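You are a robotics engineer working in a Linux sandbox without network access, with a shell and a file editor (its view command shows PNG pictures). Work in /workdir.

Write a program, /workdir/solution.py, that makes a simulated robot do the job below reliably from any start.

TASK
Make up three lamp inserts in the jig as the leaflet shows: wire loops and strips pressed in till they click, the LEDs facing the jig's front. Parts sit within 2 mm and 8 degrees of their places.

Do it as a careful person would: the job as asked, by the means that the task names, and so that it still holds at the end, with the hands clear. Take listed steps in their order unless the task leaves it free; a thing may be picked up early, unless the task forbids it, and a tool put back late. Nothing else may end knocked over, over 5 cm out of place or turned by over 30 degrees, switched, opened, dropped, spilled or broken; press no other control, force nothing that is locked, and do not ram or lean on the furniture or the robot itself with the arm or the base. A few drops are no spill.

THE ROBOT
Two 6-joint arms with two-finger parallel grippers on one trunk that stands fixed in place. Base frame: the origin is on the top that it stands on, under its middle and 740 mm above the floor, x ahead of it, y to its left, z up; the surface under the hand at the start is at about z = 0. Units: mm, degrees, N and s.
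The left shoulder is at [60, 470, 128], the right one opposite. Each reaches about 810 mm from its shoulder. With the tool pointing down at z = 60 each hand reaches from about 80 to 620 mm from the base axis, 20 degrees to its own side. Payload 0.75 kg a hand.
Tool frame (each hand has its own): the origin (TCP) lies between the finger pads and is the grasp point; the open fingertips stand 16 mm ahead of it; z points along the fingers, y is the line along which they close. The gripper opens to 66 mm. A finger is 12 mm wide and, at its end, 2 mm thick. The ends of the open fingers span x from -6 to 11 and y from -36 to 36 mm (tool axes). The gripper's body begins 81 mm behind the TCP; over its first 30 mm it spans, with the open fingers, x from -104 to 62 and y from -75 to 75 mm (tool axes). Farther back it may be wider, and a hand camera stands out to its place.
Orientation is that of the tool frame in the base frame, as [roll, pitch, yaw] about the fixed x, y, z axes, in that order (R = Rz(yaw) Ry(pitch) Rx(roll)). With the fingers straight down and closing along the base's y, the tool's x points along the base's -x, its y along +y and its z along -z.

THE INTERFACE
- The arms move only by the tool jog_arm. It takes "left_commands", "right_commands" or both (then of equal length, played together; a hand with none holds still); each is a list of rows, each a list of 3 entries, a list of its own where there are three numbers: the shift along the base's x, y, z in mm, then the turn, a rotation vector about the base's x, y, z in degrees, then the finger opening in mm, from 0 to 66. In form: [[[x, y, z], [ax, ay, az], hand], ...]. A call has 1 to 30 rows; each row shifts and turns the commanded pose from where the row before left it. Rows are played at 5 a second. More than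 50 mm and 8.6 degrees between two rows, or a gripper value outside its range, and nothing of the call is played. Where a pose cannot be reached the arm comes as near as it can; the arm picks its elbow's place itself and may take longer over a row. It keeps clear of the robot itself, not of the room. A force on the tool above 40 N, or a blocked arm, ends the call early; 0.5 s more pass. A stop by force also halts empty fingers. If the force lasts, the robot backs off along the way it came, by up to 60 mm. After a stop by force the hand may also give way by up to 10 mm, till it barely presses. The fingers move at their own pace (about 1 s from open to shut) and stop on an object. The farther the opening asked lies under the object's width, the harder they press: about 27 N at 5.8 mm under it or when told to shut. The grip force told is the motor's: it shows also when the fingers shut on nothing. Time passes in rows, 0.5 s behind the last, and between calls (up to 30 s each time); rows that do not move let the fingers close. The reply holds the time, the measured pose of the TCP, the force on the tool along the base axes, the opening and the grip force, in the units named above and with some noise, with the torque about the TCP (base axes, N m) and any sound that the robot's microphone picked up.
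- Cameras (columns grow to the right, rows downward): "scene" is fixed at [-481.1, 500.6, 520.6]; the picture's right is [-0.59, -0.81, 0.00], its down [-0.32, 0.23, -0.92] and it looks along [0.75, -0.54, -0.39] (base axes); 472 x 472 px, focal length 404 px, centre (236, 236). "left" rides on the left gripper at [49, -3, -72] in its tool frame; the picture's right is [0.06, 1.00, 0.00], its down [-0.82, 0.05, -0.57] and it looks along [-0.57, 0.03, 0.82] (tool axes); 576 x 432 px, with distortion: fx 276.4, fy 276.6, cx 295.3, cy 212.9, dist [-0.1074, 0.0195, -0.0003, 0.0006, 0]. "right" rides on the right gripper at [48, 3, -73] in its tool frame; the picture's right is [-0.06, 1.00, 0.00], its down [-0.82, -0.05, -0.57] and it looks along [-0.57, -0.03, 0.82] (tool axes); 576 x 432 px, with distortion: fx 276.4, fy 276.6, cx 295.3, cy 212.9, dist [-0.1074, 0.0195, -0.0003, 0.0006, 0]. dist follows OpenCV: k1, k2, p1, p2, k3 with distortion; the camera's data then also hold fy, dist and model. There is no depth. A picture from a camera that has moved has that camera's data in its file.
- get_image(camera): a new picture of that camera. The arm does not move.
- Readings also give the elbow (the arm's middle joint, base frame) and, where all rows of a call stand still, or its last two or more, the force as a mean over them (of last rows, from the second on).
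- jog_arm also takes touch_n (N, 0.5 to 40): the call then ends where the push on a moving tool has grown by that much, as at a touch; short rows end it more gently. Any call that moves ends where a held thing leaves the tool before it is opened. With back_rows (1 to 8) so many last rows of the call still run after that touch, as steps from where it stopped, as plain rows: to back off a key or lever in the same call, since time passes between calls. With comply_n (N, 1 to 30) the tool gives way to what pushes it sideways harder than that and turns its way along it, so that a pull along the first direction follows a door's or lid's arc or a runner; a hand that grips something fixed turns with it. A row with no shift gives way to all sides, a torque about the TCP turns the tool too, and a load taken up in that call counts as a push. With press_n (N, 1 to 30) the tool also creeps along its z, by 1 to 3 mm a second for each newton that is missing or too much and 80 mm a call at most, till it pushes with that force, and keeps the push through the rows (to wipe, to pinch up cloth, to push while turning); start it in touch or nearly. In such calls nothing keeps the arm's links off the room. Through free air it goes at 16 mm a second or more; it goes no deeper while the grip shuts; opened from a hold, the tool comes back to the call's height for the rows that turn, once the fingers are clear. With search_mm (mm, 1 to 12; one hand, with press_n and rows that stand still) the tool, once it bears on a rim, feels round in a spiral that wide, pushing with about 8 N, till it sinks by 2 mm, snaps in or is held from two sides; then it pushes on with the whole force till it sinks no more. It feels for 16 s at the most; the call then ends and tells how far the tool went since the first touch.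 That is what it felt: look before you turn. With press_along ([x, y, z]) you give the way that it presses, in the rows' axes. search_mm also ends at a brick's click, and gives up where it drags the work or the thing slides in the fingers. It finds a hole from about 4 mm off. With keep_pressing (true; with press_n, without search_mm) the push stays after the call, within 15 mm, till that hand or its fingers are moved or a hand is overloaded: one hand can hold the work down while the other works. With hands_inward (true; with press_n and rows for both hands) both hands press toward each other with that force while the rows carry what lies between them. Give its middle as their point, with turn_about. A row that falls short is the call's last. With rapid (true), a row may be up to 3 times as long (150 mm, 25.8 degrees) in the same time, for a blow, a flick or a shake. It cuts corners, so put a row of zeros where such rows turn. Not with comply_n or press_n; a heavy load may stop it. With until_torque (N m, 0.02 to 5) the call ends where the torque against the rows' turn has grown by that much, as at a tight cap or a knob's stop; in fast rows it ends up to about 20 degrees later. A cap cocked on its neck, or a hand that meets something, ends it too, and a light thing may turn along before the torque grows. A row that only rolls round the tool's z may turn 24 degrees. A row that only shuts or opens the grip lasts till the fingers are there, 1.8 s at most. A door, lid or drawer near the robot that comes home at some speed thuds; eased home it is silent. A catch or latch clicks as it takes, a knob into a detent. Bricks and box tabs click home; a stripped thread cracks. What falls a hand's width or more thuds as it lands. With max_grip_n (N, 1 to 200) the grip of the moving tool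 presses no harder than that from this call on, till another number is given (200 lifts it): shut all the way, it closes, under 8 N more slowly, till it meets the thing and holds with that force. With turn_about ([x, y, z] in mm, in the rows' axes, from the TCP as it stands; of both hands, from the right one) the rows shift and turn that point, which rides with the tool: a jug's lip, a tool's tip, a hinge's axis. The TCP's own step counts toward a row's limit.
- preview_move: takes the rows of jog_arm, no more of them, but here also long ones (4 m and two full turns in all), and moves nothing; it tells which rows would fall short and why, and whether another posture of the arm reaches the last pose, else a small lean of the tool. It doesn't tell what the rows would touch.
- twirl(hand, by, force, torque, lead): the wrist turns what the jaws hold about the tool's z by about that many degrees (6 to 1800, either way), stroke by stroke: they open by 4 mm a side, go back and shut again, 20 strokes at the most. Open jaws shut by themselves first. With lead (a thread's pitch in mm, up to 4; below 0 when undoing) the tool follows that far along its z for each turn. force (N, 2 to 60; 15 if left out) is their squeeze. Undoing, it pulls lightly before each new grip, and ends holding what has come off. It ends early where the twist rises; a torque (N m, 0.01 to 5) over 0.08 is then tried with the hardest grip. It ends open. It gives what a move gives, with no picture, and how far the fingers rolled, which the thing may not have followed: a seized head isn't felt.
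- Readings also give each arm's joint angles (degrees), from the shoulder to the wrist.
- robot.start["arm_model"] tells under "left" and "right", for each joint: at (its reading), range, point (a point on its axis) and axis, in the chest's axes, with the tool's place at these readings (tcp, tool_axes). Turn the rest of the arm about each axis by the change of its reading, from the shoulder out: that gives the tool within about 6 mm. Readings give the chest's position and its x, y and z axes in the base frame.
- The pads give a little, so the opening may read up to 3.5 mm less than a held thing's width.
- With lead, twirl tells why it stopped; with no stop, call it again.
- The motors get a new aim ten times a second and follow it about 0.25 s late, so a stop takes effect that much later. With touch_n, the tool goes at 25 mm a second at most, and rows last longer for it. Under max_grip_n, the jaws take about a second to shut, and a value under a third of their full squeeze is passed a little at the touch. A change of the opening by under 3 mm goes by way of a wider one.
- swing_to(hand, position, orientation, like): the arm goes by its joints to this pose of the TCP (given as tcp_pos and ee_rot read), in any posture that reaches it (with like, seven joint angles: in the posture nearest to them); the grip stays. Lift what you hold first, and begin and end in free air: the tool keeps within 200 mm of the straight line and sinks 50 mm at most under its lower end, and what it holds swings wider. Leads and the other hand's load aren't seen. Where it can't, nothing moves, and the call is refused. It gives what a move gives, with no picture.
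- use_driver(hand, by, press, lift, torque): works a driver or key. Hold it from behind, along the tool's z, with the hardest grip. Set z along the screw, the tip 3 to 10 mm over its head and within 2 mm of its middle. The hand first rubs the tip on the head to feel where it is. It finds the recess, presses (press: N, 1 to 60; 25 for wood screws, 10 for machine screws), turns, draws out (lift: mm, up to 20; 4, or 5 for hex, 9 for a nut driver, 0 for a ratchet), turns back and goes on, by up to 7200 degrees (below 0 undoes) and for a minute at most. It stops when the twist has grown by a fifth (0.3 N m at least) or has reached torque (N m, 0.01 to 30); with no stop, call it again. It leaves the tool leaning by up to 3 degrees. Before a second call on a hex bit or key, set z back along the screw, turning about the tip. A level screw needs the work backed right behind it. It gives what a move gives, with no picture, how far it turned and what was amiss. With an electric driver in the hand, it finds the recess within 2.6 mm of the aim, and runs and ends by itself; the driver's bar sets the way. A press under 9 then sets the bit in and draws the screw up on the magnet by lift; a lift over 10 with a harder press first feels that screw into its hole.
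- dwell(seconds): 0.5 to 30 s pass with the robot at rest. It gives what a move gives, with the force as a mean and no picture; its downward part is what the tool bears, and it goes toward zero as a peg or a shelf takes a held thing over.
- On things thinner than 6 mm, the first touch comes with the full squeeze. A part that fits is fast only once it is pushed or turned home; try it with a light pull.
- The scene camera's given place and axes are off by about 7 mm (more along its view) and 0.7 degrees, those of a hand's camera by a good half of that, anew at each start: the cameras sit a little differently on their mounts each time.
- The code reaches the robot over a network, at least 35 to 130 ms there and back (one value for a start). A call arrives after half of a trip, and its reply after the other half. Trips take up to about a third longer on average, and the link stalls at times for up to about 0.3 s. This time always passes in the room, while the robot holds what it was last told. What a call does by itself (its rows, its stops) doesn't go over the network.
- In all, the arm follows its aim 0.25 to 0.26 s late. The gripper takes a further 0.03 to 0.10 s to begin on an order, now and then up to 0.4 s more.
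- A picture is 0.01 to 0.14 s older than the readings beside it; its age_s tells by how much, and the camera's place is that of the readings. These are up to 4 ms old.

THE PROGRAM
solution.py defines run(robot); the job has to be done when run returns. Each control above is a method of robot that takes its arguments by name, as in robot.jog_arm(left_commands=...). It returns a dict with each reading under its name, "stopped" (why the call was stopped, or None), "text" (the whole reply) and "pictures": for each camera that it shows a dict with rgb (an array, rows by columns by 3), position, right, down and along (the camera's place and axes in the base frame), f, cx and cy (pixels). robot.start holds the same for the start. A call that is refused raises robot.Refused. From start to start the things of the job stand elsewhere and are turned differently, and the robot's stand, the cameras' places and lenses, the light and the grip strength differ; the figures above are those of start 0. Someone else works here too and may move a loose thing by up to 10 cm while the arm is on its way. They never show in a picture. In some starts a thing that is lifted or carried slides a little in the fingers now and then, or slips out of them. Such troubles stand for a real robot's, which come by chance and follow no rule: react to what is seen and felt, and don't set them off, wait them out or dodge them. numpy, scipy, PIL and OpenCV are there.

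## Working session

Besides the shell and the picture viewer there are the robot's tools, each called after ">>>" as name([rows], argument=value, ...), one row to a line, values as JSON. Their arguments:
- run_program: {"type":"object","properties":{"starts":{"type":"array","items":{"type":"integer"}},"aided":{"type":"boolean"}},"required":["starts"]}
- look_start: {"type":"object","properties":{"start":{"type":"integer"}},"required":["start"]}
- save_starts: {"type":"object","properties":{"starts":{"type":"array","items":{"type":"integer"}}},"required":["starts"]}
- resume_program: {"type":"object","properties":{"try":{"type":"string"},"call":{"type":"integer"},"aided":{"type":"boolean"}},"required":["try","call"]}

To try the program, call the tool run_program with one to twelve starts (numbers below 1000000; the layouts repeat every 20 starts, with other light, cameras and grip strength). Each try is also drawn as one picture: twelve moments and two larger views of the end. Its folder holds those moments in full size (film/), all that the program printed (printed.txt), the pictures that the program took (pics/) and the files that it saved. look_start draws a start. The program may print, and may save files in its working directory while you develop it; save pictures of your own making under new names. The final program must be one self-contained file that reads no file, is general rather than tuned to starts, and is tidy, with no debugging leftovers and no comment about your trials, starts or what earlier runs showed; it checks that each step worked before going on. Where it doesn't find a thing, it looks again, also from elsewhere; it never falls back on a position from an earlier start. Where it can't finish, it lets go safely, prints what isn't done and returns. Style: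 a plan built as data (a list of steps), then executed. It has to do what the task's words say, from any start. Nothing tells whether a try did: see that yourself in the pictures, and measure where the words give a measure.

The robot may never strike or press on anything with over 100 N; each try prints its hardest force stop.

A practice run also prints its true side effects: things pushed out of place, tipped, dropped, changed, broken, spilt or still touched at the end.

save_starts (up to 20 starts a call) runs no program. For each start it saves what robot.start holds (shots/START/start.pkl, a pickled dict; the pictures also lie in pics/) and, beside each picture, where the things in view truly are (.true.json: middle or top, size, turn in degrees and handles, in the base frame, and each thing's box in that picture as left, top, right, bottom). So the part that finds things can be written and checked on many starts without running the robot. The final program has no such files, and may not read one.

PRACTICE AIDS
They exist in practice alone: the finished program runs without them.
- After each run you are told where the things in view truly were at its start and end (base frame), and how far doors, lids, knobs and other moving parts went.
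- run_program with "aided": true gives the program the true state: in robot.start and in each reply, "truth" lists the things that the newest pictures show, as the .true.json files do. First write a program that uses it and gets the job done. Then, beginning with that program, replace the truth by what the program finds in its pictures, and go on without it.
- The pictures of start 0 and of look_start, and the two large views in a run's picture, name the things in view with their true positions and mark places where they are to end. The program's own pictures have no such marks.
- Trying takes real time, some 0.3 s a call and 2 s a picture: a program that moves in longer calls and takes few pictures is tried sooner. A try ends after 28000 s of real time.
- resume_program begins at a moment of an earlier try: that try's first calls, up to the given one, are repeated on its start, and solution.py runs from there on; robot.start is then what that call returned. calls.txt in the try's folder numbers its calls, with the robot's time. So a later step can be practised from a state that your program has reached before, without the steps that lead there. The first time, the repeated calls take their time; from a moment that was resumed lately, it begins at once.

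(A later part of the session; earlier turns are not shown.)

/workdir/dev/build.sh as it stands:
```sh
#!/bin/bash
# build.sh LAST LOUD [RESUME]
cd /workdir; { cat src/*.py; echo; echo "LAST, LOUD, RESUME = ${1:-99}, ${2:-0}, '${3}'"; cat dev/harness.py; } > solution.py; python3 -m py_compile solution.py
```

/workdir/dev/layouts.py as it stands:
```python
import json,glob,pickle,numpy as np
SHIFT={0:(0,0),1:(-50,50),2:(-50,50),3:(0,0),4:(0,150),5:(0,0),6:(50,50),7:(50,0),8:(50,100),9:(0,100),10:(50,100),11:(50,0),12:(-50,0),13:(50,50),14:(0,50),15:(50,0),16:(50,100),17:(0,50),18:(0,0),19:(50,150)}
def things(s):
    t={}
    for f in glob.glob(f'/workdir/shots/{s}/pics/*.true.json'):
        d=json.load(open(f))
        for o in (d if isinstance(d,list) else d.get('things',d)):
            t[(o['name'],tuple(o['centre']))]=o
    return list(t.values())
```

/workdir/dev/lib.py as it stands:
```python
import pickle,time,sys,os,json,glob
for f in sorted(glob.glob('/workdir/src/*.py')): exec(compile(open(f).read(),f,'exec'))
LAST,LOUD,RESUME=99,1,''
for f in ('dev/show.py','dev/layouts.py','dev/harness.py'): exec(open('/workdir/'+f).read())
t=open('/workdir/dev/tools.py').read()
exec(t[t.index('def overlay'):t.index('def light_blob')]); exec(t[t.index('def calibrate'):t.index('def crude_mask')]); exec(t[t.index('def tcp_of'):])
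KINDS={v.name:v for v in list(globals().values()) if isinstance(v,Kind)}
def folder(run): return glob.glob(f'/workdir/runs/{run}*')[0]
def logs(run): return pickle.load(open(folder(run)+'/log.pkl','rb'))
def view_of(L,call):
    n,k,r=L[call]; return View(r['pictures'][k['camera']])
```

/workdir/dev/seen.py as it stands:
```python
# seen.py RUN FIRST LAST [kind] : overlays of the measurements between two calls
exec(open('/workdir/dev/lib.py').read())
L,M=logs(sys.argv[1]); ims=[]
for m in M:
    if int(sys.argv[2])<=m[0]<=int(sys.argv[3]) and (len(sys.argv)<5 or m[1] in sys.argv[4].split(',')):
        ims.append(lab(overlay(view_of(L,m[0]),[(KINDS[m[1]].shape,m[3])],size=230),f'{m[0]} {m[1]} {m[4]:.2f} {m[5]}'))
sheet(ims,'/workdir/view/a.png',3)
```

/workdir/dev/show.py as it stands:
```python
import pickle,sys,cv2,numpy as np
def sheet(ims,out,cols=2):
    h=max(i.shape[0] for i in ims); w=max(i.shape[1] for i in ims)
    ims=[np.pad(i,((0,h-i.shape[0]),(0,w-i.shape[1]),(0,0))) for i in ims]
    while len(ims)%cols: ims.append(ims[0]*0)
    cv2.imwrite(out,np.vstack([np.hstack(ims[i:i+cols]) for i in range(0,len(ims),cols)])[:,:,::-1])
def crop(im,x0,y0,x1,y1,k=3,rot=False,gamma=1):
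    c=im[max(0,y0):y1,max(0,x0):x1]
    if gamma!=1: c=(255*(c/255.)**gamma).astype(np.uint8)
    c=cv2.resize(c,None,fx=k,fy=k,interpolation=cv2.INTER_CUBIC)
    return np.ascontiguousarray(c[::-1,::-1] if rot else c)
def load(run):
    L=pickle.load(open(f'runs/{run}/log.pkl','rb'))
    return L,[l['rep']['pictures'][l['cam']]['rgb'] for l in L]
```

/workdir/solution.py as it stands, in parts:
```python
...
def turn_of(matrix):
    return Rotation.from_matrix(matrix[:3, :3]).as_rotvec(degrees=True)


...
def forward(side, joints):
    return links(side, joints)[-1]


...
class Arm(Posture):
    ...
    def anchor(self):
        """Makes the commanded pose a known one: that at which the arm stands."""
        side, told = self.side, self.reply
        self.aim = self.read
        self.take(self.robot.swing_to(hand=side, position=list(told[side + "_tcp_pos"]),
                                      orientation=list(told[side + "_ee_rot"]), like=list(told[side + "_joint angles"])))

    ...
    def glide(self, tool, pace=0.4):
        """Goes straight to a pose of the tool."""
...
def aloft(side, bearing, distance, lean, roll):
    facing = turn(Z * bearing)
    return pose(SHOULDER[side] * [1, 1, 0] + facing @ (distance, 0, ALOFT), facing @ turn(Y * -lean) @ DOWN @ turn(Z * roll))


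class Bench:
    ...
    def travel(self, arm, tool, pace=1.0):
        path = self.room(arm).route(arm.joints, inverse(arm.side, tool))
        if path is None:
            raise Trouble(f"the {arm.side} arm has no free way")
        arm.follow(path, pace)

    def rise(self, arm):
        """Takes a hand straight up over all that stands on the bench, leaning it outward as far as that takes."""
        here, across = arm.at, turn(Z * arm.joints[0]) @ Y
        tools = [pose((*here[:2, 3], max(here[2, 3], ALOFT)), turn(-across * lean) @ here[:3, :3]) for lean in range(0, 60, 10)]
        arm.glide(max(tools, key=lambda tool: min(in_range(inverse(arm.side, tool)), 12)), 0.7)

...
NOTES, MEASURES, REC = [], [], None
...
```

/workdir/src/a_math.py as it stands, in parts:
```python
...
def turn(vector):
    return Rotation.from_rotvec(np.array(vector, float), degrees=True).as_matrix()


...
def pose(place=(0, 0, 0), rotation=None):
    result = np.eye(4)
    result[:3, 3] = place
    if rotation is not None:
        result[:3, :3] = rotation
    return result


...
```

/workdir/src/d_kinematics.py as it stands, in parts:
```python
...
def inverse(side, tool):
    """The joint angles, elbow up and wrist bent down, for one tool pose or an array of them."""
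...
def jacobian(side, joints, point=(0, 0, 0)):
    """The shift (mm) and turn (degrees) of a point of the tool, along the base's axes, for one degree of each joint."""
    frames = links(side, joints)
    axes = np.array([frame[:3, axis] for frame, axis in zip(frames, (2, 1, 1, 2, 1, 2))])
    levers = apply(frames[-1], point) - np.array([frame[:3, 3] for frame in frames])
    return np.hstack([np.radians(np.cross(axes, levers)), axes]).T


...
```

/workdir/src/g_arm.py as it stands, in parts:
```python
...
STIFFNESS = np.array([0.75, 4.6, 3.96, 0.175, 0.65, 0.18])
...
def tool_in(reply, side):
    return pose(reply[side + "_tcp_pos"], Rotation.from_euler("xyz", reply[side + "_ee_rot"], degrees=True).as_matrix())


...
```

>>> run_program(starts=[0])

```text
start 0: the program ran to its end; ended at 231 s after 159 calls; force stops 0; side effects: none; picture: runs/009_start0/film.png
truly, at the start (base frame, mm): switch cap middle [193.0, 202.0, 11.0], turned -19.0 degrees; switch cap middle [97.0, 8.0, 11.0], turned 22.0 degrees; switch cap middle [232.0, 391.0, 11.0], turned -173.0 degrees; wire loop middle [239.0, -229.0, 24.0], turned -90.0 degrees; light strip middle [367.0, 348.0, 156.0], turned 180.0 degrees; wire loop middle [291.0, -229.0, 24.0], turned -90.0 degrees; light strip middle [367.0, 290.0, 156.0], turned 180.0 degrees; wire loop middle [291.0, -274.0, 24.0], turned -90.0 degrees; wire loop middle [291.0, -321.0, 24.0], turned -90.0 degrees; light strip middle [367.0, 232.0, 156.0], turned 180.0 degrees; led stick middle [357.0, -532.0, 44.0], turned -90.0 degrees; insert leaflet middle [498.0, -73.0, 133.0], turned -74.0 degrees; battery middle [313.0, -532.0, 35.0], turned -90.0 degrees; led stick middle [357.0, -580.0, 44.0],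 turned -90.0 degrees; battery middle [313.0, -580.0, 35.0], turned -90.0 degrees; white knob middle [220.0, -510.0, 8.0], turned -90.0 degrees
truly, at the end (base frame, mm): switch cap middle [267.0, -90.0, 23.0], turned -178.0 degrees; switch cap middle [267.0, 90.0, 23.0], turned -179.0 degrees; switch cap middle [267.0, 0.0, 23.0], turned -179.0 degrees; wire loop middle [239.0, -229.0, 24.0], turned -90.0 degrees; wire loop middle [239.0, -274.0, 24.0], turned -90.0 degrees; light strip middle [367.0, 348.0, 156.0], turned 180.0 degrees; wire loop middle [239.0, -319.0, 24.0], turned -90.0 degrees; wire loop middle [291.0, -229.0, 24.0], turned -90.0 degrees; light strip middle [367.0, 290.0, 156.0], turned 180.0 degrees; wire loop middle [291.0, -274.0, 24.0], turned -90.0 degrees; wire loop middle [291.0, -321.0, 24.0], turned -90.0 degrees; light strip middle [367.0, 232.0, 156.0], turned 180.0 degrees; insert leaflet middle [498.0, -73.0, 133.0], turned -74.0 degrees; led stick middle [357.0, -532.0, 44.0], turned -90.0 degrees; battery middle [313.0, -532.0, 35.0], turned -90.0 degrees; led stick middle [357.0, -580.0, 44.0], turned -90.0 degrees
[0] == 0 survey () wall 0
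[16] == 1 fit_cap (0,) wall 42
[67] == 2 fit_cap (1,) wall 150
[114] == 3 fit_cap (2,) wall 241
calls 159 pics 30 wall 324 cpu 15
```

```bash
cd /workdir; sed -n 9,75p runs/009_start0/notes.txt | sed 's/  */ /g'; OMP_NUM_THREADS=1 python3 dev/seen.py 009 17 67
```

```text
[16] == 1 fit_cap (0,) wall 42
[16] chosen cap 0.29 left [188.46 201.46 -0. ] 10 6.36 [ 0. 0.82 31.46]
[20] see cap True 0.78 inn [-1.74 1.69 -1.44 0.02 0.2 1.2 ] prior [1.99 2.25 1.55 0.33 0.36 1.61] noise [0.21 0.48 0.95 0.68 0.58 0.62]
[22] see cap True 0.76 inn [-0.3 0.53 -0.54 -0.05 -0.14 0.16] prior [0.56 0.73 0.86 0.3 0.28 0.58] noise [0.18 0.37 0.64 0.56 0.51 0.52]
[24] step [ 0.41 -0.79 -3.56 0.16 0.12 -0.32] dq [ 0. 0.64 0. 0.08 -0.54 0.21] up [-0. 0. -0. 0. 0. 0.3] got [ 0.09 0.7 -0.02 -0.01 -0.27 0.02]
[25] step [ 0.16 -1.08 0.14 -0.22 -0.07 -0.37] dq [ 0. 0. 0. 0. -0.28 0.34] up [-0. -0. -0. -0. 0. 0.] got [ 0.07 0.19 0.04 0.18 -0.45 0.64]
[26] step [-0.95 -0.44 1.43 -0.1 0. 0.34] dq [ 0. -0.34 0.07 -0.33 0. -0.13] up [-0. -0.65 0.04 -0.02 0. -0.3 ] got [ 0.01 -0.21 0.13 -0.31 -0.23 -0.02]
[27] step [-0.11 0.16 1.02 0.28 -0.13 0.14] dq [ 0. -0.18 0. -0.02 0.15 -0.11] up [-0. 0. -0. 0. 0.11 0. ] got [ 0.02 -0.15 0.03 -0.02 0.12 -0.06]
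[27] settled [-0.02 -0.24 0.32 0.28 -0.13 0.04] 4
[28] step [ 0.33 0.75 -5.59 0.28 -0.13 0.04] dq [ 0. 0. 1.26 0.34 -2.15 -0.38] up [ 0. 0. 0.09 0.2 -0.34 0. ] got [ 0.03 -0.06 1.18 0.32 -1.99 -0.47]
[29] step [-0.03 -0.12 -0.81 1.07 0.33 -0.04] dq [ 0. 0. 0.16 0. -0.32 0.08] up [ 0. 0. 0. -0. 0. 0.3] got [ 0.01 -0.05 0.31 0.36 -0.58 -0.12]
[30] step [-1.02 -0.36 0.19 1.29 0.68 0.12] dq [ 0. -0.04 0. -0.35 0. 0.19] up [ 0. -0.11 -0. 0. 0. 0. ] got [-0.04 -0.01 0.03 -0.34 -0.17 -0.06]
[31] step [ 0.03 0.51 0.37 1.54 0.49 -0.1 ] dq [ 0. -0.05 0. 0.06 0.18 0.16] up [ 0. 0. -0. 0.2 0.17 0. ] got [ 0.04 -0.22 0.18 0.02 0.02 0.14]
[32] step [ 0.12 -0.49 -0.12 1.54 0.49 0. ] dq [ 0. 0. 0. 0. -0.11 0.09] up [ 0. 0. -0. -0. -0.34 0. ] got [-0. -0.05 0.04 -0. 0.01 -0. ]
[32] settled [ 0.22 -0.69 -0.22 1.54 0.49 0. ] 0
[33] shut 5.00 27.40 [ 0.18 -0.24 -0.24 1.3 0.97 0. ] [ 0.21 -0.33 -0.24 1.3 0.97 0. ]
[35] see cap True 0.72 inn [-0.32 0.39 -0.17 -0. 0.63 0.18] prior [0.19 0.66 0.69 1.5 1. 1.01] noise [0.17 0.32 0.55 0.67 0.54 0.52]
[37] see cap True 0.66 inn [-0.05 -0.04 -0.21 -0.26 -0.01 -0.17] prior [0.12 0.26 0.42 0.61 0.47 0.46] noise [0.17 0.33 0.55 0.68 0.51 0.51]
[37] see ring True 0.82 inn [-1.4 0.45 -0.15 0.05 -0.11 0.81] prior [2.1 1.67 3.16 0.47 0.28 0.53] noise [0.24 0.46 1. 1.75 1.2 0.8 ]
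[39] step [ 1.25 -0.32 5.83 -0.6 -0.17 -0.05] dq [ 0.1 -0.6 0.08 0. 0. 0.12] up [0. 0. 0. 0. 0. 0.] got [ 0.2 -0.68 0.88 -0.3 -0.39 0.76]
[40] step [ 0.58 -1.46 3.44 -0.3 -0.27 0.46] dq [ 0. 0. -0.62 0.02 0.25 -0.39] up [-0. 0. -0.04 0. 0. -0.3 ] got [ 0.01 -0.5 0.05 0.09 -0.34 -0.52]
[40] settled [-0.55 0.23 -1.64 0.4 0.02 -0.08] 6
[41] see cap True 0.70 inn [ 0.02 -0.03 -0.11 -0.14 -0.12 -0.13] prior [0.1 0.2 0.33 0.45 0.35 0.34] noise [0.17 0.33 0.55 0.66 0.51 0.51]
[41] see ring True 0.78 inn [ 0.03 0.3 -0.54 -0.1 0.07 0.83] prior [0.5 0.59 1.1 0.31 0.24 0.43] noise [0.21 0.42 0.82 1.29 1.01 0.68]
[43] step [-0.88 0.11 -4.93 0.44 0.01 -0.1 ] dq [-0.08 0.48 0. 0. -0.11 0. ] up [ 0. 0. -0. -0. 0. 0.] got [-0.04 -0.15 0.48 0.18 -0.39 0.04]
[44] step [-1.09 -0.2 -3.93 0.44 0.21 -0.03] dq [ 0. 0.39 0. -0.27 -0.12 0. ] up [ 0. 0. 0. -0.02 0. 0. ] got [ 0.02 0.46 -0.33 -0.03 0.31 -0.07]
[45] step [-0.89 -0.81 -0.84 0.04 0.01 -0.1 ] dq [ 0. 0.09 0. -0.28 -0.15 0.13] up [ 0. 0. -0. 0. 0. 0.23] got [-0.06 0.31 0.07 -0.43 -0.11 0.05]
[46] step [ 1.49 -0.37 2.65 -0.05 -0.48 -0.02] dq [ 0. 0. -0.51 0.32 0.33 0. ] up [ 0. -0. -0.62 0.2 0.34 -0. ] got [-0.04 0.15 -0.96 0.56 0.6 -0. ]
[47] step [-0.63 0.34 -0.85 -0.06 0.11 0.09] dq [ 0. 0. 0. -0.11 0.15 -0.08] up [ 0. -0. 0. -0.2 0. -0.3] got [-0.09 -0.09 0.14 -0.13 0.1 -0.17]
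[48] step [ 1.08 0.07 -0.95 -0.16 -0.09 0.02] dq [ 0. 0.17 -0.15 0.26 0. -0.04] up [-0. 0.28 0. 0.2 -0. 0. ] got [ 0.04 0.1 -0.06 0.04 -0.17 0.14]
[48] settled [ 0.22 0.53 -0.25 -0.06 0.01 0.1 ] 2
[49] see cap True 0.74 inn [ 0.03 -0.2 0.13 -0.42 -0.11 -0.02] prior [0.08 0.17 0.28 0.37 0.29 0.28] noise [0.16 0.32 0.54 0.67 0.51 0.51]
[49] see ring True 0.82 inn [-0.16 -0.08 0.25 0.26 0.02 0.61] prior [0.45 0.43 0.83 0.29 0.23 0.36] noise [0.2 0.4 0.72 1.35 0.99 0.74]
[50] step [ 0.37 0.55 -1.63 -0.18 0. 0.24] dq [ 0. 0.16 0. 0.14 0. -0.26] up [ 0. 0. 0. 0. -0. 0.] got [-0.04 -0.04 0.2 0.03 -0.38 -0.04]
[51] step [ 0.42 1.36 -1.13 0.02 0.1 0.22] dq [ 0. 0.09 0. 0.23 0.23 -0.25] up [-0. 0. 0. 0. 0. 0.] got [ 0. 0.51 -0.15 0.24 0.62 -0.53]
[52] step [ 0.62 -1.58 3.65 -0.98 -0.11 -0.25] dq [ 0. 0. -0.67 0. 0.3 0.22] up [-0. -0. -0.15 -0. 0. 0.3 ] got [ 0.01 0.09 -0.25 0.08 0.13 0.09]
[53] step [ 0.06 -1.37 3.25 -0.98 -0.01 -0.16] dq [ 0. 0. -0.59 -0.11 0.31 0.15] up [-0. 0. 0. -0.12 0. 0. ] got [-0.01 0.04 -1.23 0.05 0.75 0.02]
[54] step [-0.72 0.65 -2.94 -0.58 0.19 -0.09] dq [ 0. 0.28 0. -0.11 0.09 0.09] up [-0. 0.55 0. 0. 0. 0. ] got [ 0. 0.2 0.44 -0.21 -0.56 0.17]
[55] step [-0.02 0.95 1.35 -0.58 -0. 0.04] dq [ 0. 0. -0.28 0.09 0.52 -0.07] up [-0. -0. 0. 0.2 0. -0.3] got [-0.01 0.43 -0.82 0.1 1.21 -0.05]
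[56] step [ 0.47 -1.19 1.73 -1.38 -0.21 0.07] dq [ 0. 0. -0.31 0. 0. -0.05] up [-0. 0. 0. -0. -0. 0.] got [ 0. 0.09 -0.19 0. 0.1 -0. ]
[57] step [ 0.37 -0.99 1.63 -1.38 -0.21 0.07] dq [ 0. 0. -0.26 0. 0. -0.07] up [-0. 0. 0. -0. -0. 0.] got [-0.02 0.27 -0.76 0.05 0.05 -0.05]
[57] settled [-0.51 1.34 0.14 -0.98 -0.01 0.04] 0
[58] step [-0.51 1.35 -1.86 -0.98 -0.01 0.04] dq [ 0. 0.16 0. 0. 0.28 -0.04] up [-0. 0.79 0. -0. 0.15 0. ] got [-0. 0.28 -0.27 0. -0.01 -0. ]
[59] step [-0.71 1.96 -2.47 -0.98 -0.01 0.04] dq [ 0. 0.22 0. 0. 0.41 -0.02] up [-0. 0. 0. -0. 0. 0.] got [ 0. 0. 0.02 -0. -0.02 0. ]
[60] step [-0.71 1.96 -4.37 -0.98 -0.01 0.04] dq [0. 0.4 0. 0. 0.32 0. ] up [-0. 0. 0. -0. 0. 0.] got [-0.02 0.64 -0.09 0.11 0.59 -0.02]
[61] step [ 0.22 -1.14 -0. -2.08 -0.31 0.09] dq [ 0. 0. 0. -0.05 -0.29 -0.05] up [-0. -0. 0. -0.04 -0.34 -0.02] got [-0. 0.13 -0.24 0. 0.1 -0.01]
[61] down [ 0.12 -0.83 -0.9 -2.08 -0.31 0.09] [] [-3.5, 9.4, 4.2]
[62] see cap True 0.65 inn [-0. 0.2 0.07 0.53 -0.24 0.17] prior [0.08 0.15 0.25 0.33 0.25 0.25] noise [0.17 0.35 0.57 0.74 0.55 0.55]
[62] see ring True 0.76 inn [-0. 0.05 -0.07 -0.2 0.08 0.58] prior [0.45 0.47 0.91 0.3 0.23 0.32] noise [0.19 0.35 0.62 0.76 0.89 0.64]
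[63] press 4 [ 0.02 -0.63 -0.42 -1.77 -0.35 0.18] [] [3.2, -7.7, 12.8]
[67] see ring True 0.72 inn [ 0.07 0.04 0.08 -0.05 0.05 0.23] prior [0.46 0.47 0.75 0.28 0.23 0.29] noise [0.22 0.42 0.81 0.85 1.04 0.72]
[67] see cap True 0.74 inn [ 0.17 -0.77 0.85 1.03 -0.18 1.04] prior [0.44 0.47 0.69 1.03 1.02 2.02] noise [0.19 0.37 0.74 0.59 0.59 0.57]
[67] seated [ 0.14 -0.31 0.07 0.8 -0.13 0.95]
[67] == 2 fit_cap (1,) wall 150
[67] chosen cap 0.04 left [234.5 387.2 -0. ] 0 25.50 [ 3.65 0. 22. ]
[71] see cap True 0.80 inn [ 0.56 -1.29 -0.01 0.04 0.04 -0.97] prior [2.29 1.56 1.87 0.3 0.38 1.25] noise [0.35 0.21 0.97 0.67 0.56 0.59]
[73] see cap True 0.76 inn [ 0.34 -0.81 -0.47 0.22 0.03 -0.25] prior [0.77 0.52 0.83 0.23 0.28 0.54] noise [0.25 0.17 0.58 0.49 0.44 0.47]
[75] step [-0.39 0.37 -3.67 0.02 0.03 -0.11] dq [ 0.05 0.66 0.38 0. -0.94 0.14] up [0. 0. 0. 0. 0. 0.] got [ 0.02 0.83 0.3 0. -1.13 0.02]
[76] step [-0.81 0.48 0.22 0.02 0.03 -0.11] dq [0.02 0. 0. 0. 0.25 0.12] up [ 0. -0. -0. 0. 0.34 0. ] got [0.01 0.17 0.07 0.06 0.62 0.07]
[77] step [ 1.97 -1.06 1.08 -0.39 -0.73 -0. ] dq [ 0. -0.33 0. -0.04 -0.42 0.02] up [-0. -0.67 -0. 0. -0.34 0. ] got [ 0.03 -0.3 0.04 -0.34 -0.27 0.66]
[78] step [ 1.19 0.29 0.25 0.07 -0.37 0.39] dq [ 0. -0.07 0. 0.27 -0.21 -0.54] up [-0. 0. -0. 0. 0. 0.] got [ 0.03 -0.35 -0.01 0.21 -0.25 -0.21]
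[79] step [-0.67 0.44 -0.99 0.19 0.25 0.29] dq [ 0. 0. 0.25 0.03 -0.27 -0.29] up [-0. 0. 0.1 0. 0. 0. ] got [ 0.23 -0.15 0.16 0.03 -0.23 0.01]
[80] step [-1.04 -0.35 -0.91 0.27 0.46 0.09] dq [-0.23 0. 0.22 0. -0.22 -0.3 ] up [-0.07 -0. 0. -0. 0. 0. ] got [ 0.02 0.04 0.28 -0.01 -0.68 0.03]
[81] step [-1.43 -0.2 0.27 0.43 0.78 0.09] dq [-0.24 0. 0. 0. 0.33 -0.31] up [ 0. 0. -0. -0. 0.34 0. ] got [ 0.07 -0.02 0.06 0.02 0.67 -0.45]
[82] step [ 1.12 -1.75 0.52 0.11 0.14 -0.41] dq [-0.33 -0.14 0. 0. -0.38 0.08] up [ 0. -0.41 -0. -0. -0.34 0.3 ] got [-0.71 -0.47 0.06 0.3 -0.29 -0.71]
[82] settled [ 0.37 0.3 -0.83 0.22 0.86 -0.21] 0
[83] step [ 0.37 0.3 -6.83 0.22 0.86 -0.21] dq [ 0. 2.07 0. 0.16 -1.15 0.08] up [ 0. 0.84 -0. 0.2 0. 0. ] got [-0.11 2.53 -0.03 0.06 -1.64 0.13]
```

View /workdir/view/a.png

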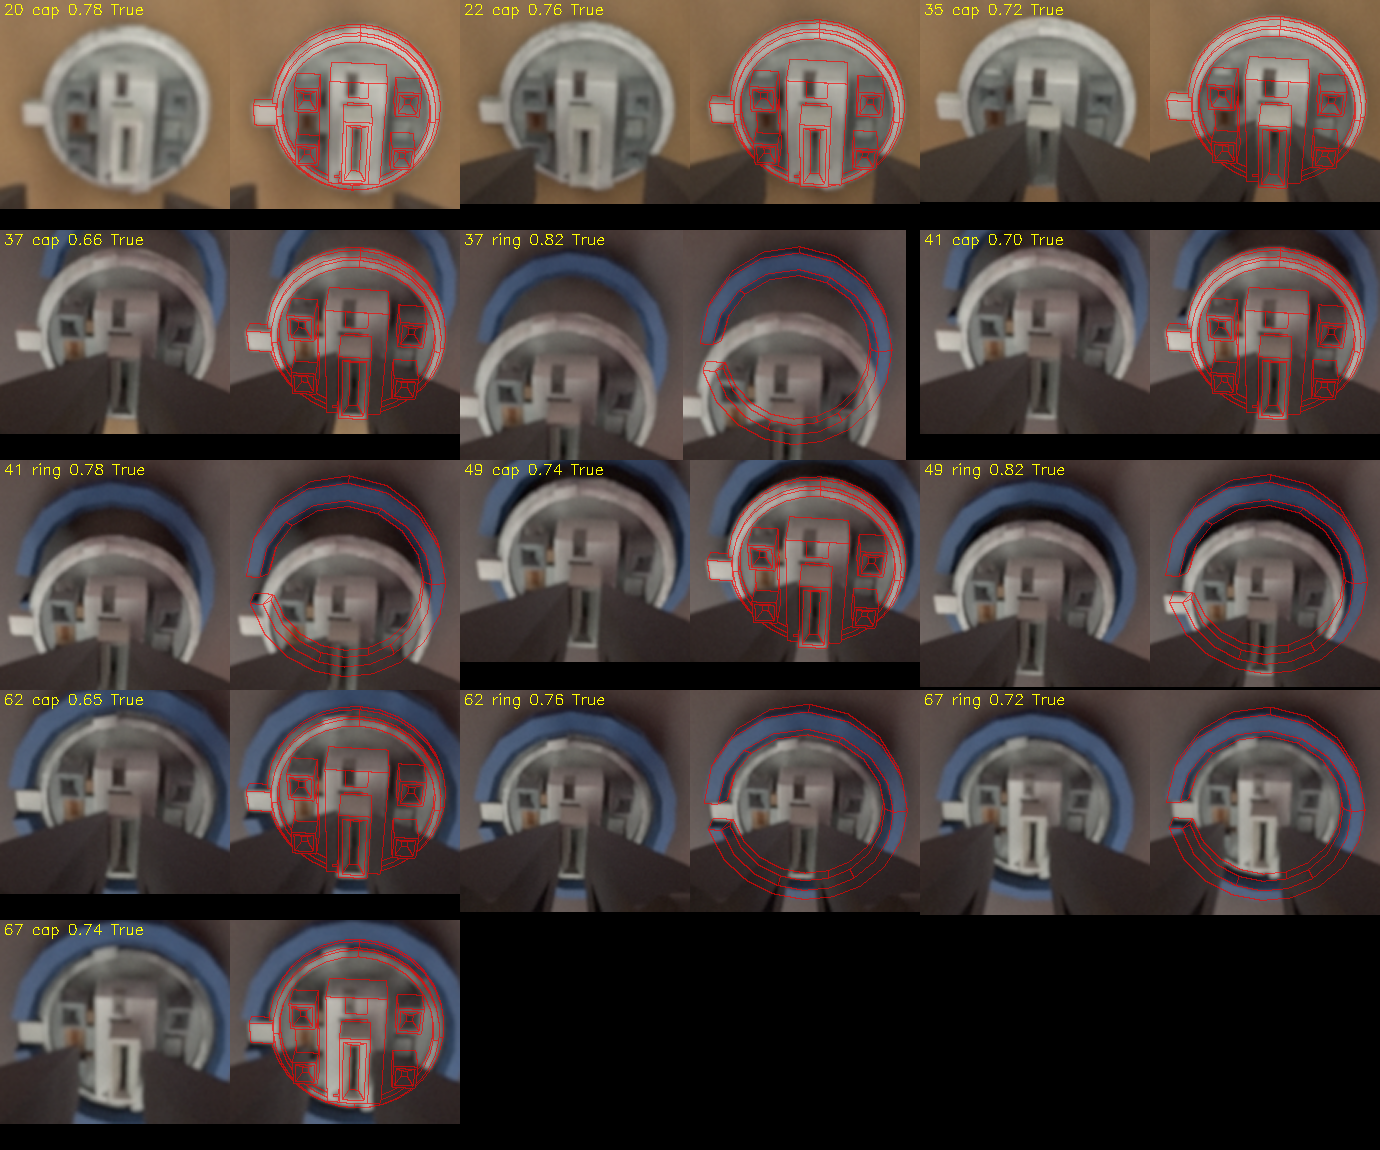

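```bash
cd /workdir; cat > /tmp/b.py <<'E'
exec(open('dev/lib.py').read())
L,M=logs('009'); s='left'
for c in sorted(L):
    n,k,r=L[c]
    if n=='swing_to' and k['hand']==s: cmd=pose(k['position'],Rotation.from_euler('xyz',k['orientation'],degrees=True).as_matrix()); q0=inverse(s,cmd); j0=r0=q0
    if n=='jog_arm' and s+'_commands' in k:
        for sh,tu,_ in k[s+'_commands']: cmd=pose(cmd[:3,3]+sh,turn(tu)@cmd[:3,:3])
        q=inverse(s,cmd); rd=inverse(s,tool_in(r,s)); jq=np.array(r[s+'_joint angles'])[[0,1,3,4,5,6]]*[-1,1,1,-1,1,-1]
        J=jacobian(s,rd); tau=(np.degrees(np.array(r[s+'_ft_force'])@J[:3])/1000+np.array(r[s+'_moment'])@J[3:])/STIFFNESS
        if 36<=c<=61 or 73<c<84: print(c,len(k[s+'_commands']),round(r['time_s'],1),'dcmd',q-q0,'dj',jq-j0,'e',q-rd,'tau',-tau,'ik',(rd-jq)[[1,2,4]])
        q0=q; j0=jq
E
OMP_NUM_THREADS=1 python3 /tmp/b.py | sed 's/  */ /g'
```

```text
36 25 71.5 dcmd [ -0.09 50.98 -87.02 -10.85 22.53 164.88] dj [ -0.3 50.7 -87.2 -10.5 22.9 164.6] e [ 0.27 -1. -0.7 -0.29 -0.07 0.54] tau [ 0.21 -0.47 -0.99 0.02 -5.3 0.63] ik [-0.02 0.02 -0.03]
38 6 73.8 dcmd [ 0.13 -1.65 5.45 -0.32 -5.09 0.26] dj [ 0. 0. 4.2 -0.3 -4.5 0.1] e [ 0.4 -2.57 0.47 -0.37 -0.62 0.74] tau [0.22 0.26 1. 1.26 5.91 0.47] ik [-0.09 0.09 -0.06]
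39 3 75.0 dcmd [ 0.1 -0.6 0.08 -0. -0. 0.12] dj [ 0.2 -0.6 0.7 -0.3 -0.3 0.7] e [ 0.3 -2.49 -0.33 -0.07 -0.23 0.1 ] tau [-0.02 -0.39 -0.12 -0.19 0.81 0.55] ik [-0.18 0.27 -0.16]
40 3 76.2 dcmd [ 0. 0. -0.66 0.02 0.25 -0.69] dj [ 0. -0.6 0.2 0.1 -0.4 -0.4] e [ 0.29 -1.99 -1.04 -0.14 0.37 -0.07] tau [-0.52 0.03 0.6 -0.58 4.04 -0.48] ik [-0.08 0.12 -0.1 ]
42 6 78.6 dcmd [-0.46 0.9 1.99 0.21 -1.75 -0.23] dj [ 0. -0.1 1.4 0. -1.5 -0.2] e [-0.2 -1.09 -0.38 0.09 0.05 -0.12] tau [-0.97 0.16 0.21 -1.14 0.69 -0. ] ik [ 0.02 0.05 -0.03]
43 3 79.9 dcmd [-0.08 0.48 0. -0. -0.11 0. ] dj [ 0. 0.2 0. 0.2 -0.1 -0.1] e [-0.23 -0.46 -0.85 -0.09 0.34 -0.17] tau [-0.05 0.37 0.46 0.19 1.61 -0.55] ik [-0.33 0.53 -0.33]
44 3 81.1 dcmd [ 0. 0.39 -0. -0.3 -0.12 0. ] dj [0. 0.3 0. 0. 0.1 0. ] e [-0.25 -0.54 -0.52 -0.35 -0.08 -0.1 ] tau [-0.01 0.07 -0.13 -0.39 -1.27 -0.54] ik [-0.17 0.19 -0.12]
45 3 82.3 dcmd [ 0. 0.09 -0. -0.28 -0.15 0.36] dj [-0.1 0.3 0. -0.5 -0.1 0. ] e [-0.19 -0.75 -0.6 -0.2 -0.12 0.22] tau [-0.5 -0.14 -0.38 -0.94 -2.12 0.36] ik [-0.16 0.27 -0.13]
46 3 83.6 dcmd [-0. -0. -1.13 0.52 0.67 -0. ] dj [ 0. 0. -0.7 0.5 0.5 0. ] e [-0.14 -0.9 -0.76 -0.24 -0.06 0.22] tau [-0.32 -0.3 -0.72 -0.73 -3.75 0.56] ik [-0.01 0.01 -0.03]
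47 3 84.9 dcmd [ 0. 0. 0. -0.31 0.15 -0.38] dj [-0.1 0.1 -0.1 -0.1 0.3 0. ] e [-0.05 -0.82 -0.9 -0.42 -0.01 0.01] tau [-0.06 -0.07 -0.44 -0.74 -2.77 -0.37] ik [-0.19 0.25 -0.23]
48 3 86.1 dcmd [ 0. 0.45 -0.15 0.46 0. -0.04] dj [ 0. 0.1 0. 0.1 -0.3 0. ] e [-0.09 -0.47 -0.99 -0. 0.16 -0.17] tau [-0.16 -0.12 -0.53 -0.19 -3.13 -0.25] ik [-0.19 0.19 -0.1 ]
50 3 87.8 dcmd [ 0. 0.16 0. 0.14 0. -0.26] dj [ 0. 0. 0. 0. -0.2 0. ] e [-0.05 -0.27 -1.19 0.12 0.54 -0.4 ] tau [ 0.31 0.12 -0.02 0.37 -0.69 -0.4 ] ik [-0.23 0.39 -0.28]
51 3 89.1 dcmd [ 0. 0.09 0. 0.23 0.23 -0.25] dj [ 0. 0.5 -0.1 0.2 0.5 -0.6] e [-0.05 -0.69 -1.04 0.11 0.16 -0.13] tau [-0.59 -0.29 -0.83 -1.19 -4.47 -0.4 ] ik [-0.22 0.34 -0.16]
52 3 90.3 dcmd [ 0. 0. -0.82 0. 0.3 0.52] dj [ 0. 0. -0.1 0.2 0. 0.1] e [-0.06 -0.78 -1.61 0.03 0.32 0.31] tau [-0.16 -0.45 -0.9 -0.11 -4.37 0.56] ik [-0.13 0.19 -0.03]
53 3 91.5 dcmd [ 0. -0. -0.59 -0.23 0.31 0.15] dj [ 0. 0. -1.2 0. 0.7 0. ] e [-0.05 -0.82 -0.97 -0.25 -0.11 0.44] tau [ 0.34 -0.44 -0.8 0.1 -3.78 0.4 ] ik [-0.09 0.16 0.02]
54 3 92.8 dcmd [ 0. 0.83 -0. -0.11 0.09 0.09] dj [ 0. 0.2 0.5 -0.2 -0.5 0.2] e [-0.05 -0.19 -1.41 -0.15 0.54 0.36] tau [ 0.2 0.02 -0.33 0.53 -2.34 0.56] ik [-0.09 0.09 -0.04]
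55 3 94.0 dcmd [ 0. -0. -0.28 0.29 0.52 -0.37] dj [ 0. 0.5 -0.9 0.1 1.3 0. ] e [-0.04 -0.62 -0.86 0.03 -0.16 0.04] tau [ 0.09 -0.37 -0.98 -0.21 -5.31 -0.18] ik [-0.16 0.17 -0.13]
56 3 95.2 dcmd [ 0. 0. -0.31 0. 0. -0.05] dj [ 0. 0. -0.1 0. 0. 0. ] e [-0.04 -0.71 -0.99 0.03 -0.26 -0.01] tau [ 0.57 -0.51 -1.01 0.5 -5.07 -0.13] ik [-0.07 0.08 -0.03]
57 3 96.6 dcmd [ 0. -0. -0.26 -0. -0. -0.07] dj [ 0. 0.4 -0.9 0. 0.1 0. ] e [-0.03 -0.98 -0.48 -0.02 -0.31 -0.02] tau [-0.11 -0.14 -0.47 -0.15 -2.84 0.1 ] ik [-0.21 0.22 -0.08]
58 3 97.8 dcmd [ 0. 0.95 0. -0. 0.43 -0.04] dj [ 0. 0.2 -0.2 0. 0. 0. ] e [-0.02 -0.31 -0.21 -0.02 0.13 -0.06] tau [ 0.43 0.27 -0.38 0.42 -3.7 -0.36] ik [-0.13 0.15 -0.09]
59 3 99.0 dcmd [ 0. 0.22 -0. 0. 0.41 -0.02] dj [0. 0. 0. 0. 0. 0.] e [-0.02 -0.09 -0.23 -0.02 0.56 -0.09] tau [ 0.25 1.26 1.09 1.14 2.57 -0.11] ik [-0.12 0.17 -0.11]
60 3 100.3 dcmd [0. 0.4 0. 0. 0.32 0. ] dj [ 0. 0.7 -0.1 0.1 0.6 0. ] e [-0. -0.33 -0.14 -0.13 0.29 -0.07] tau [-0.08 0.26 -0.23 -0.14 -2.57 -0.14] ik [-0.19 0.17 -0.12]
61 3 101.5 dcmd [ 0. 0. 0. -0.09 -0.63 -0.06] dj [ 0. 0. 0. 0. -0.1 0. ] e [-0. -0.46 0.1 -0.22 -0.44 -0.12] tau [ 0.05 0.37 -0.18 -0.25 -2.86 -0.26] ik [-0.05 -0.06 0.09]
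74 4 120.6 dcmd [ 0.03 2.67 0.46 -0.02 -2.87 0.44] dj [ 0. 2.7 0.3 0. -2.7 0.3] e [ 0.2 0.18 -0.22 -0.15 0.13 0.42] tau [-0.05 0.13 0.22 0.29 0.12 0.39] ik [-0.17 0.15 -0. ]
75 3 121.8 dcmd [ 0.05 0.66 0.38 0. -0.94 0.14] dj [ 0. 0.8 0.3 0. -1.1 0. ] e [ 0.23 0.01 -0.14 -0.15 0.33 0.54] tau [0.07 0.16 0.32 0.7 0.24 0.33] ik [-0.14 0.14 -0.03]
76 3 123.1 dcmd [ 0.02 0. 0. -0. 0.59 0.12] dj [0. 0.1 0.2 0.1 0.6 0. ] e [ 0.25 -0.16 -0.21 -0.21 0.29 0.59] tau [-0.25 0.07 0.36 -0.6 1.3 0.05] ik [-0.06 0.01 -0.01]
77 3 124.3 dcmd [ 0. -0.99 0. -0.04 -0.76 0.02] dj [ 0.1 -0.3 0. -0.3 -0.3 0.7] e [ 0.22 -0.85 -0.25 0.1 -0.2 -0.05] tau [ 0.18 -0.03 0.25 0.72 1.1 0.23] ik [-0.06 0.06 0.02]
78 3 125.6 dcmd [ 0. -0.07 0. 0.27 -0.21 -0.54] dj [ 0. -0.3 0. 0.2 -0.3 -0.2] e [ 0.19 -0.58 -0.24 0.16 -0.16 -0.38] tau [0.3 0.01 0.39 1.05 1.43 0. ] ik [-0.11 0.04 0.07]
79 3 126.8 dcmd [-0. 0. 0.35 0.03 -0.27 -0.29] dj [ 0.2 -0.2 0.1 0. -0.2 0. ] e [-0.05 -0.42 -0.05 0.17 -0.21 -0.68] tau [0.18 0.08 0.52 1.12 1.55 0.17] ik [-0.07 0.1 0.04]
80 3 128.1 dcmd [-0.3 0. 0.22 0. -0.22 -0.3 ] dj [ 0.1 0. 0.3 0. -0.6 0. ] e [-0.36 -0.46 -0.11 0.18 0.26 -1.01] tau [-0.25 0.09 0.37 -1.3 0.87 -0.33] ik [-0.03 0.08 -0.04]
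81 3 129.3 dcmd [-0.24 -0. 0. -0. 0.67 -0.31] dj [-0.1 0. 0.1 0. 0.6 -0.5] e [-0.67 -0.45 -0.17 0.16 0.25 -0.87] tau [-0.32 0.06 0.38 -1.91 1.41 -0.5 ] ik [-0.04 0.05 0.04]
82 3 130.6 dcmd [-0.33 -0.55 0. 0. -0.72 0.38] dj [-0.5 -0.4 0. 0.2 -0.3 -0.5] e [-0.29 -0.52 -0.23 -0.14 -0.18 0.22] tau [-0.26 -0.01 0.24 -0.5 0.88 0.11] ik [-0.11 0.11 0.05]
83 3 131.8 dcmd [-0. 2.91 0. 0.36 -1.15 0.08] dj [-0.2 2.4 0. 0.2 -1.6 0. ] e [-0.18 -0.14 -0.2 0.16 0.3 0.17] tau [-0.29 0.11 0.15 0.09 -0.05 0.61] ik [0.01 0.08 0.01]
```

```bash
cd /workdir; cat > dev/e5.py <<'E'

def experiment(bench):
    arms=list(bench.arms.values())
    for a in arms: a.anchor()
    for a in arms: bench.rise(a)
    bench.unknown=[]
    for a,v in zip(arms,((-72,450,15,0),(55,330,15,0))):
        T=aloft(a.side,*v); bench.travel(a,T); a.glide(pose(-Z*210)@T,.7)
    home={a.side:a.aim for a in arms}; out=[]; sg=np.array([1,1,-1,1,1,1.])
    def go(tag,offs):
        k={}
        for a in arms:
            part=np.array([a.aim]+[home[a.side]+o*sg for o in offs]); T=forward(a.side,part); a.aim=part[-1]
            k[a.side+'_commands']=[[(y[:3,3]-x[:3,3]).tolist(),turn_of(y[:3,:3]@x[:3,:3].T).tolist(),66.] for x,y in zip(T,T[1:])]
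        r=REC.jog_arm(**k)
        out.append((tag,list(offs),{s:(home[s],np.array(r[s+'_joint angles'])[[0,1,3,4,5,6]]*([-1,1,1,-1,1,-1] if s=='left' else 1),tool_in(r,s)) for s in home}))
    for o in list(np.arange(1,26)*.1)+list(2.5-np.arange(1,26)*.1): go('ramp',[o])
    for A,n in ((2,1),(2,6),(1.2,1),(3,15)):
        for i in range(3):
            go(f'move{A},{n}',list(np.linspace(0,A,n+1)[1:])); 
            if i==0: go('hold',[A])
            go(f'move{A},{n}',list(np.linspace(A,0,n+1)[1:]))
    for A in (.4,.7,1,1.3,1.6,2):
        for s in (1,1,-1,-1): go(f'pulse{A*s}',[A*s,0])
    for c in (0,.3,.6,.45,.15,0,-.2,.2):
        go('dither',[c+1.8*(1-i/10)*(-1)**i for i in range(11)])
    for c in (0,.3,.6,.45,.15,0,-.2,.2):
        go('slowdither',[c+1.4*(1-i/16)*(-1)**(i//2) for i in range(17)])
    for c in (0,.3,.6,.45,.15,0,-.2,.2):
        go('backoff',[c-1,c-2,c-2,c-1.5,c-1,c-.5,c])
    pickle.dump(out,open('out.pkl','wb'))
PLAN=[(experiment,)]
E
dev/build.sh 1 0; cat dev/e5.py >> solution.py
```

```text
(no output)
```

>>> run_program(starts=[0,5])

```text
start 0: the program ran to its end; ended at 205 s after 134 calls; force stops 0; side effects: none; picture: runs/010_start0/film.png
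truly, at the start (base frame, mm): switch cap middle [193.0, 202.0, 11.0], turned -19.0 degrees; switch cap middle [97.0, 8.0, 11.0], turned 22.0 degrees; switch cap middle [232.0, 391.0, 11.0], turned -173.0 degrees; wire loop middle [239.0, -229.0, 24.0], turned -90.0 degrees; light strip middle [367.0, 348.0, 156.0], turned 180.0 degrees; wire loop middle [291.0, -229.0, 24.0], turned -90.0 degrees; light strip middle [367.0, 290.0, 156.0], turned 180.0 degrees; wire loop middle [291.0, -274.0, 24.0], turned -90.0 degrees; wire loop middle [291.0, -321.0, 24.0], turned -90.0 degrees; light strip middle [367.0, 232.0, 156.0], turned 180.0 degrees; led stick middle [357.0, -532.0, 44.0], turned -90.0 degrees; insert leaflet middle [498.0, -73.0, 133.0], turned -74.0 degrees; battery middle [313.0, -532.0, 35.0], turned -90.0 degrees; led stick middle [357.0, -580.0, 44.0], turned -90.0 degrees; battery middle [313.0, -580.0, 35.0], turned -90.0 degrees; white knob middle [220.0, -510.0, 8.0], turned -90.0 degrees
truly, at the end (base frame, mm): switch cap middle [193.0, 202.0, 11.0], turned -19.0 degrees; switch cap middle [97.0, 8.0, 11.0], turned 22.0 degrees; switch cap middle [232.0, 391.0, 11.0], turned -173.0 degrees; wire loop middle [239.0, -229.0, 24.0], turned -90.0 degrees; light strip middle [367.0, 348.0, 156.0], turned 180.0 degrees; wire loop middle [291.0, -229.0, 24.0], turned -90.0 degrees; light strip middle [367.0, 290.0, 156.0], turned 180.0 degrees; wire loop middle [291.0, -274.0, 24.0], turned -90.0 degrees; light strip middle [367.0, 232.0, 156.0], turned 180.0 degrees; insert leaflet middle [498.0, -73.0, 133.0], turned -74.0 degrees; white knob middle [220.0, -510.0, 8.0], turned -90.0 degrees; battery middle [313.0, -532.0, 35.0], turned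 -90.0 degrees; black knob middle [220.0, -570.0, 8.0], turned -90.0 degrees; battery middle [313.0, -580.0, 35.0], turned -90.0 degrees; led stick middle [357.0, -580.0, 44.0], turned -90.0 degrees; battery middle [313.0, -628.0, 35.0], turned -90.0 degrees
[0] == 0 experiment () wall 0
calls 134 pics 0 wall 230 cpu 1

start 5: the program ran to its end; ended at 192 s after 134 calls; force stops 0; side effects: none; picture: runs/010_start5/film.png
truly, at the start (base frame, mm): switch cap middle [309.0, 425.0, 11.0], turned -142.0 degrees; switch cap middle [122.0, 2.0, 11.0], turned -25.0 degrees; switch cap middle [116.0, 224.0, 11.0], turned -156.0 degrees; wire loop middle [239.0, -229.0, 24.0], turned -90.0 degrees; wire loop middle [239.0, -274.0, 24.0], turned -90.0 degrees; light strip middle [367.0, 348.0, 156.0], turned 180.0 degrees; wire loop middle [239.0, -319.0, 24.0], turned -90.0 degrees; wire loop middle [291.0, -229.0, 24.0], turned -90.0 degrees; light strip middle [367.0, 290.0, 156.0], turned 180.0 degrees; wire loop middle [291.0, -274.0, 24.0], turned -90.0 degrees; wire loop middle [291.0, -321.0, 24.0], turned -90.0 degrees; light strip middle [367.0, 232.0, 156.0], turned 180.0 degrees; insert leaflet middle [519.0, -23.0, 133.0], turned -105.0 degrees; led stick middle [357.0, -532.0, 44.0], turned -90.0 degrees; battery middle [313.0, -532.0, 35.0], turned -90.0 degrees; led stick middle [357.0, -580.0, 44.0], turned -90.0 degrees
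truly, at the end (base frame, mm): switch cap middle [309.0, 425.0, 11.0], turned -142.0 degrees; switch cap middle [122.0, 2.0, 11.0], turned -25.0 degrees; switch cap middle [116.0, 224.0, 11.0], turned -156.0 degrees; wire loop middle [239.0, -229.0, 24.0], turned -90.0 degrees; light strip middle [367.0, 348.0, 156.0], turned 180.0 degrees; wire loop middle [291.0, -229.0, 24.0], turned -90.0 degrees; light strip middle [367.0, 290.0, 156.0], turned 180.0 degrees; wire loop middle [291.0, -274.0, 24.0], turned -90.0 degrees; light strip middle [367.0, 232.0, 156.0], turned 180.0 degrees; insert leaflet middle [519.0, -23.0, 133.0], turned -105.0 degrees
[0] == 0 experiment () wall 0
calls 134 pics 0 wall 230 cpu 1
```

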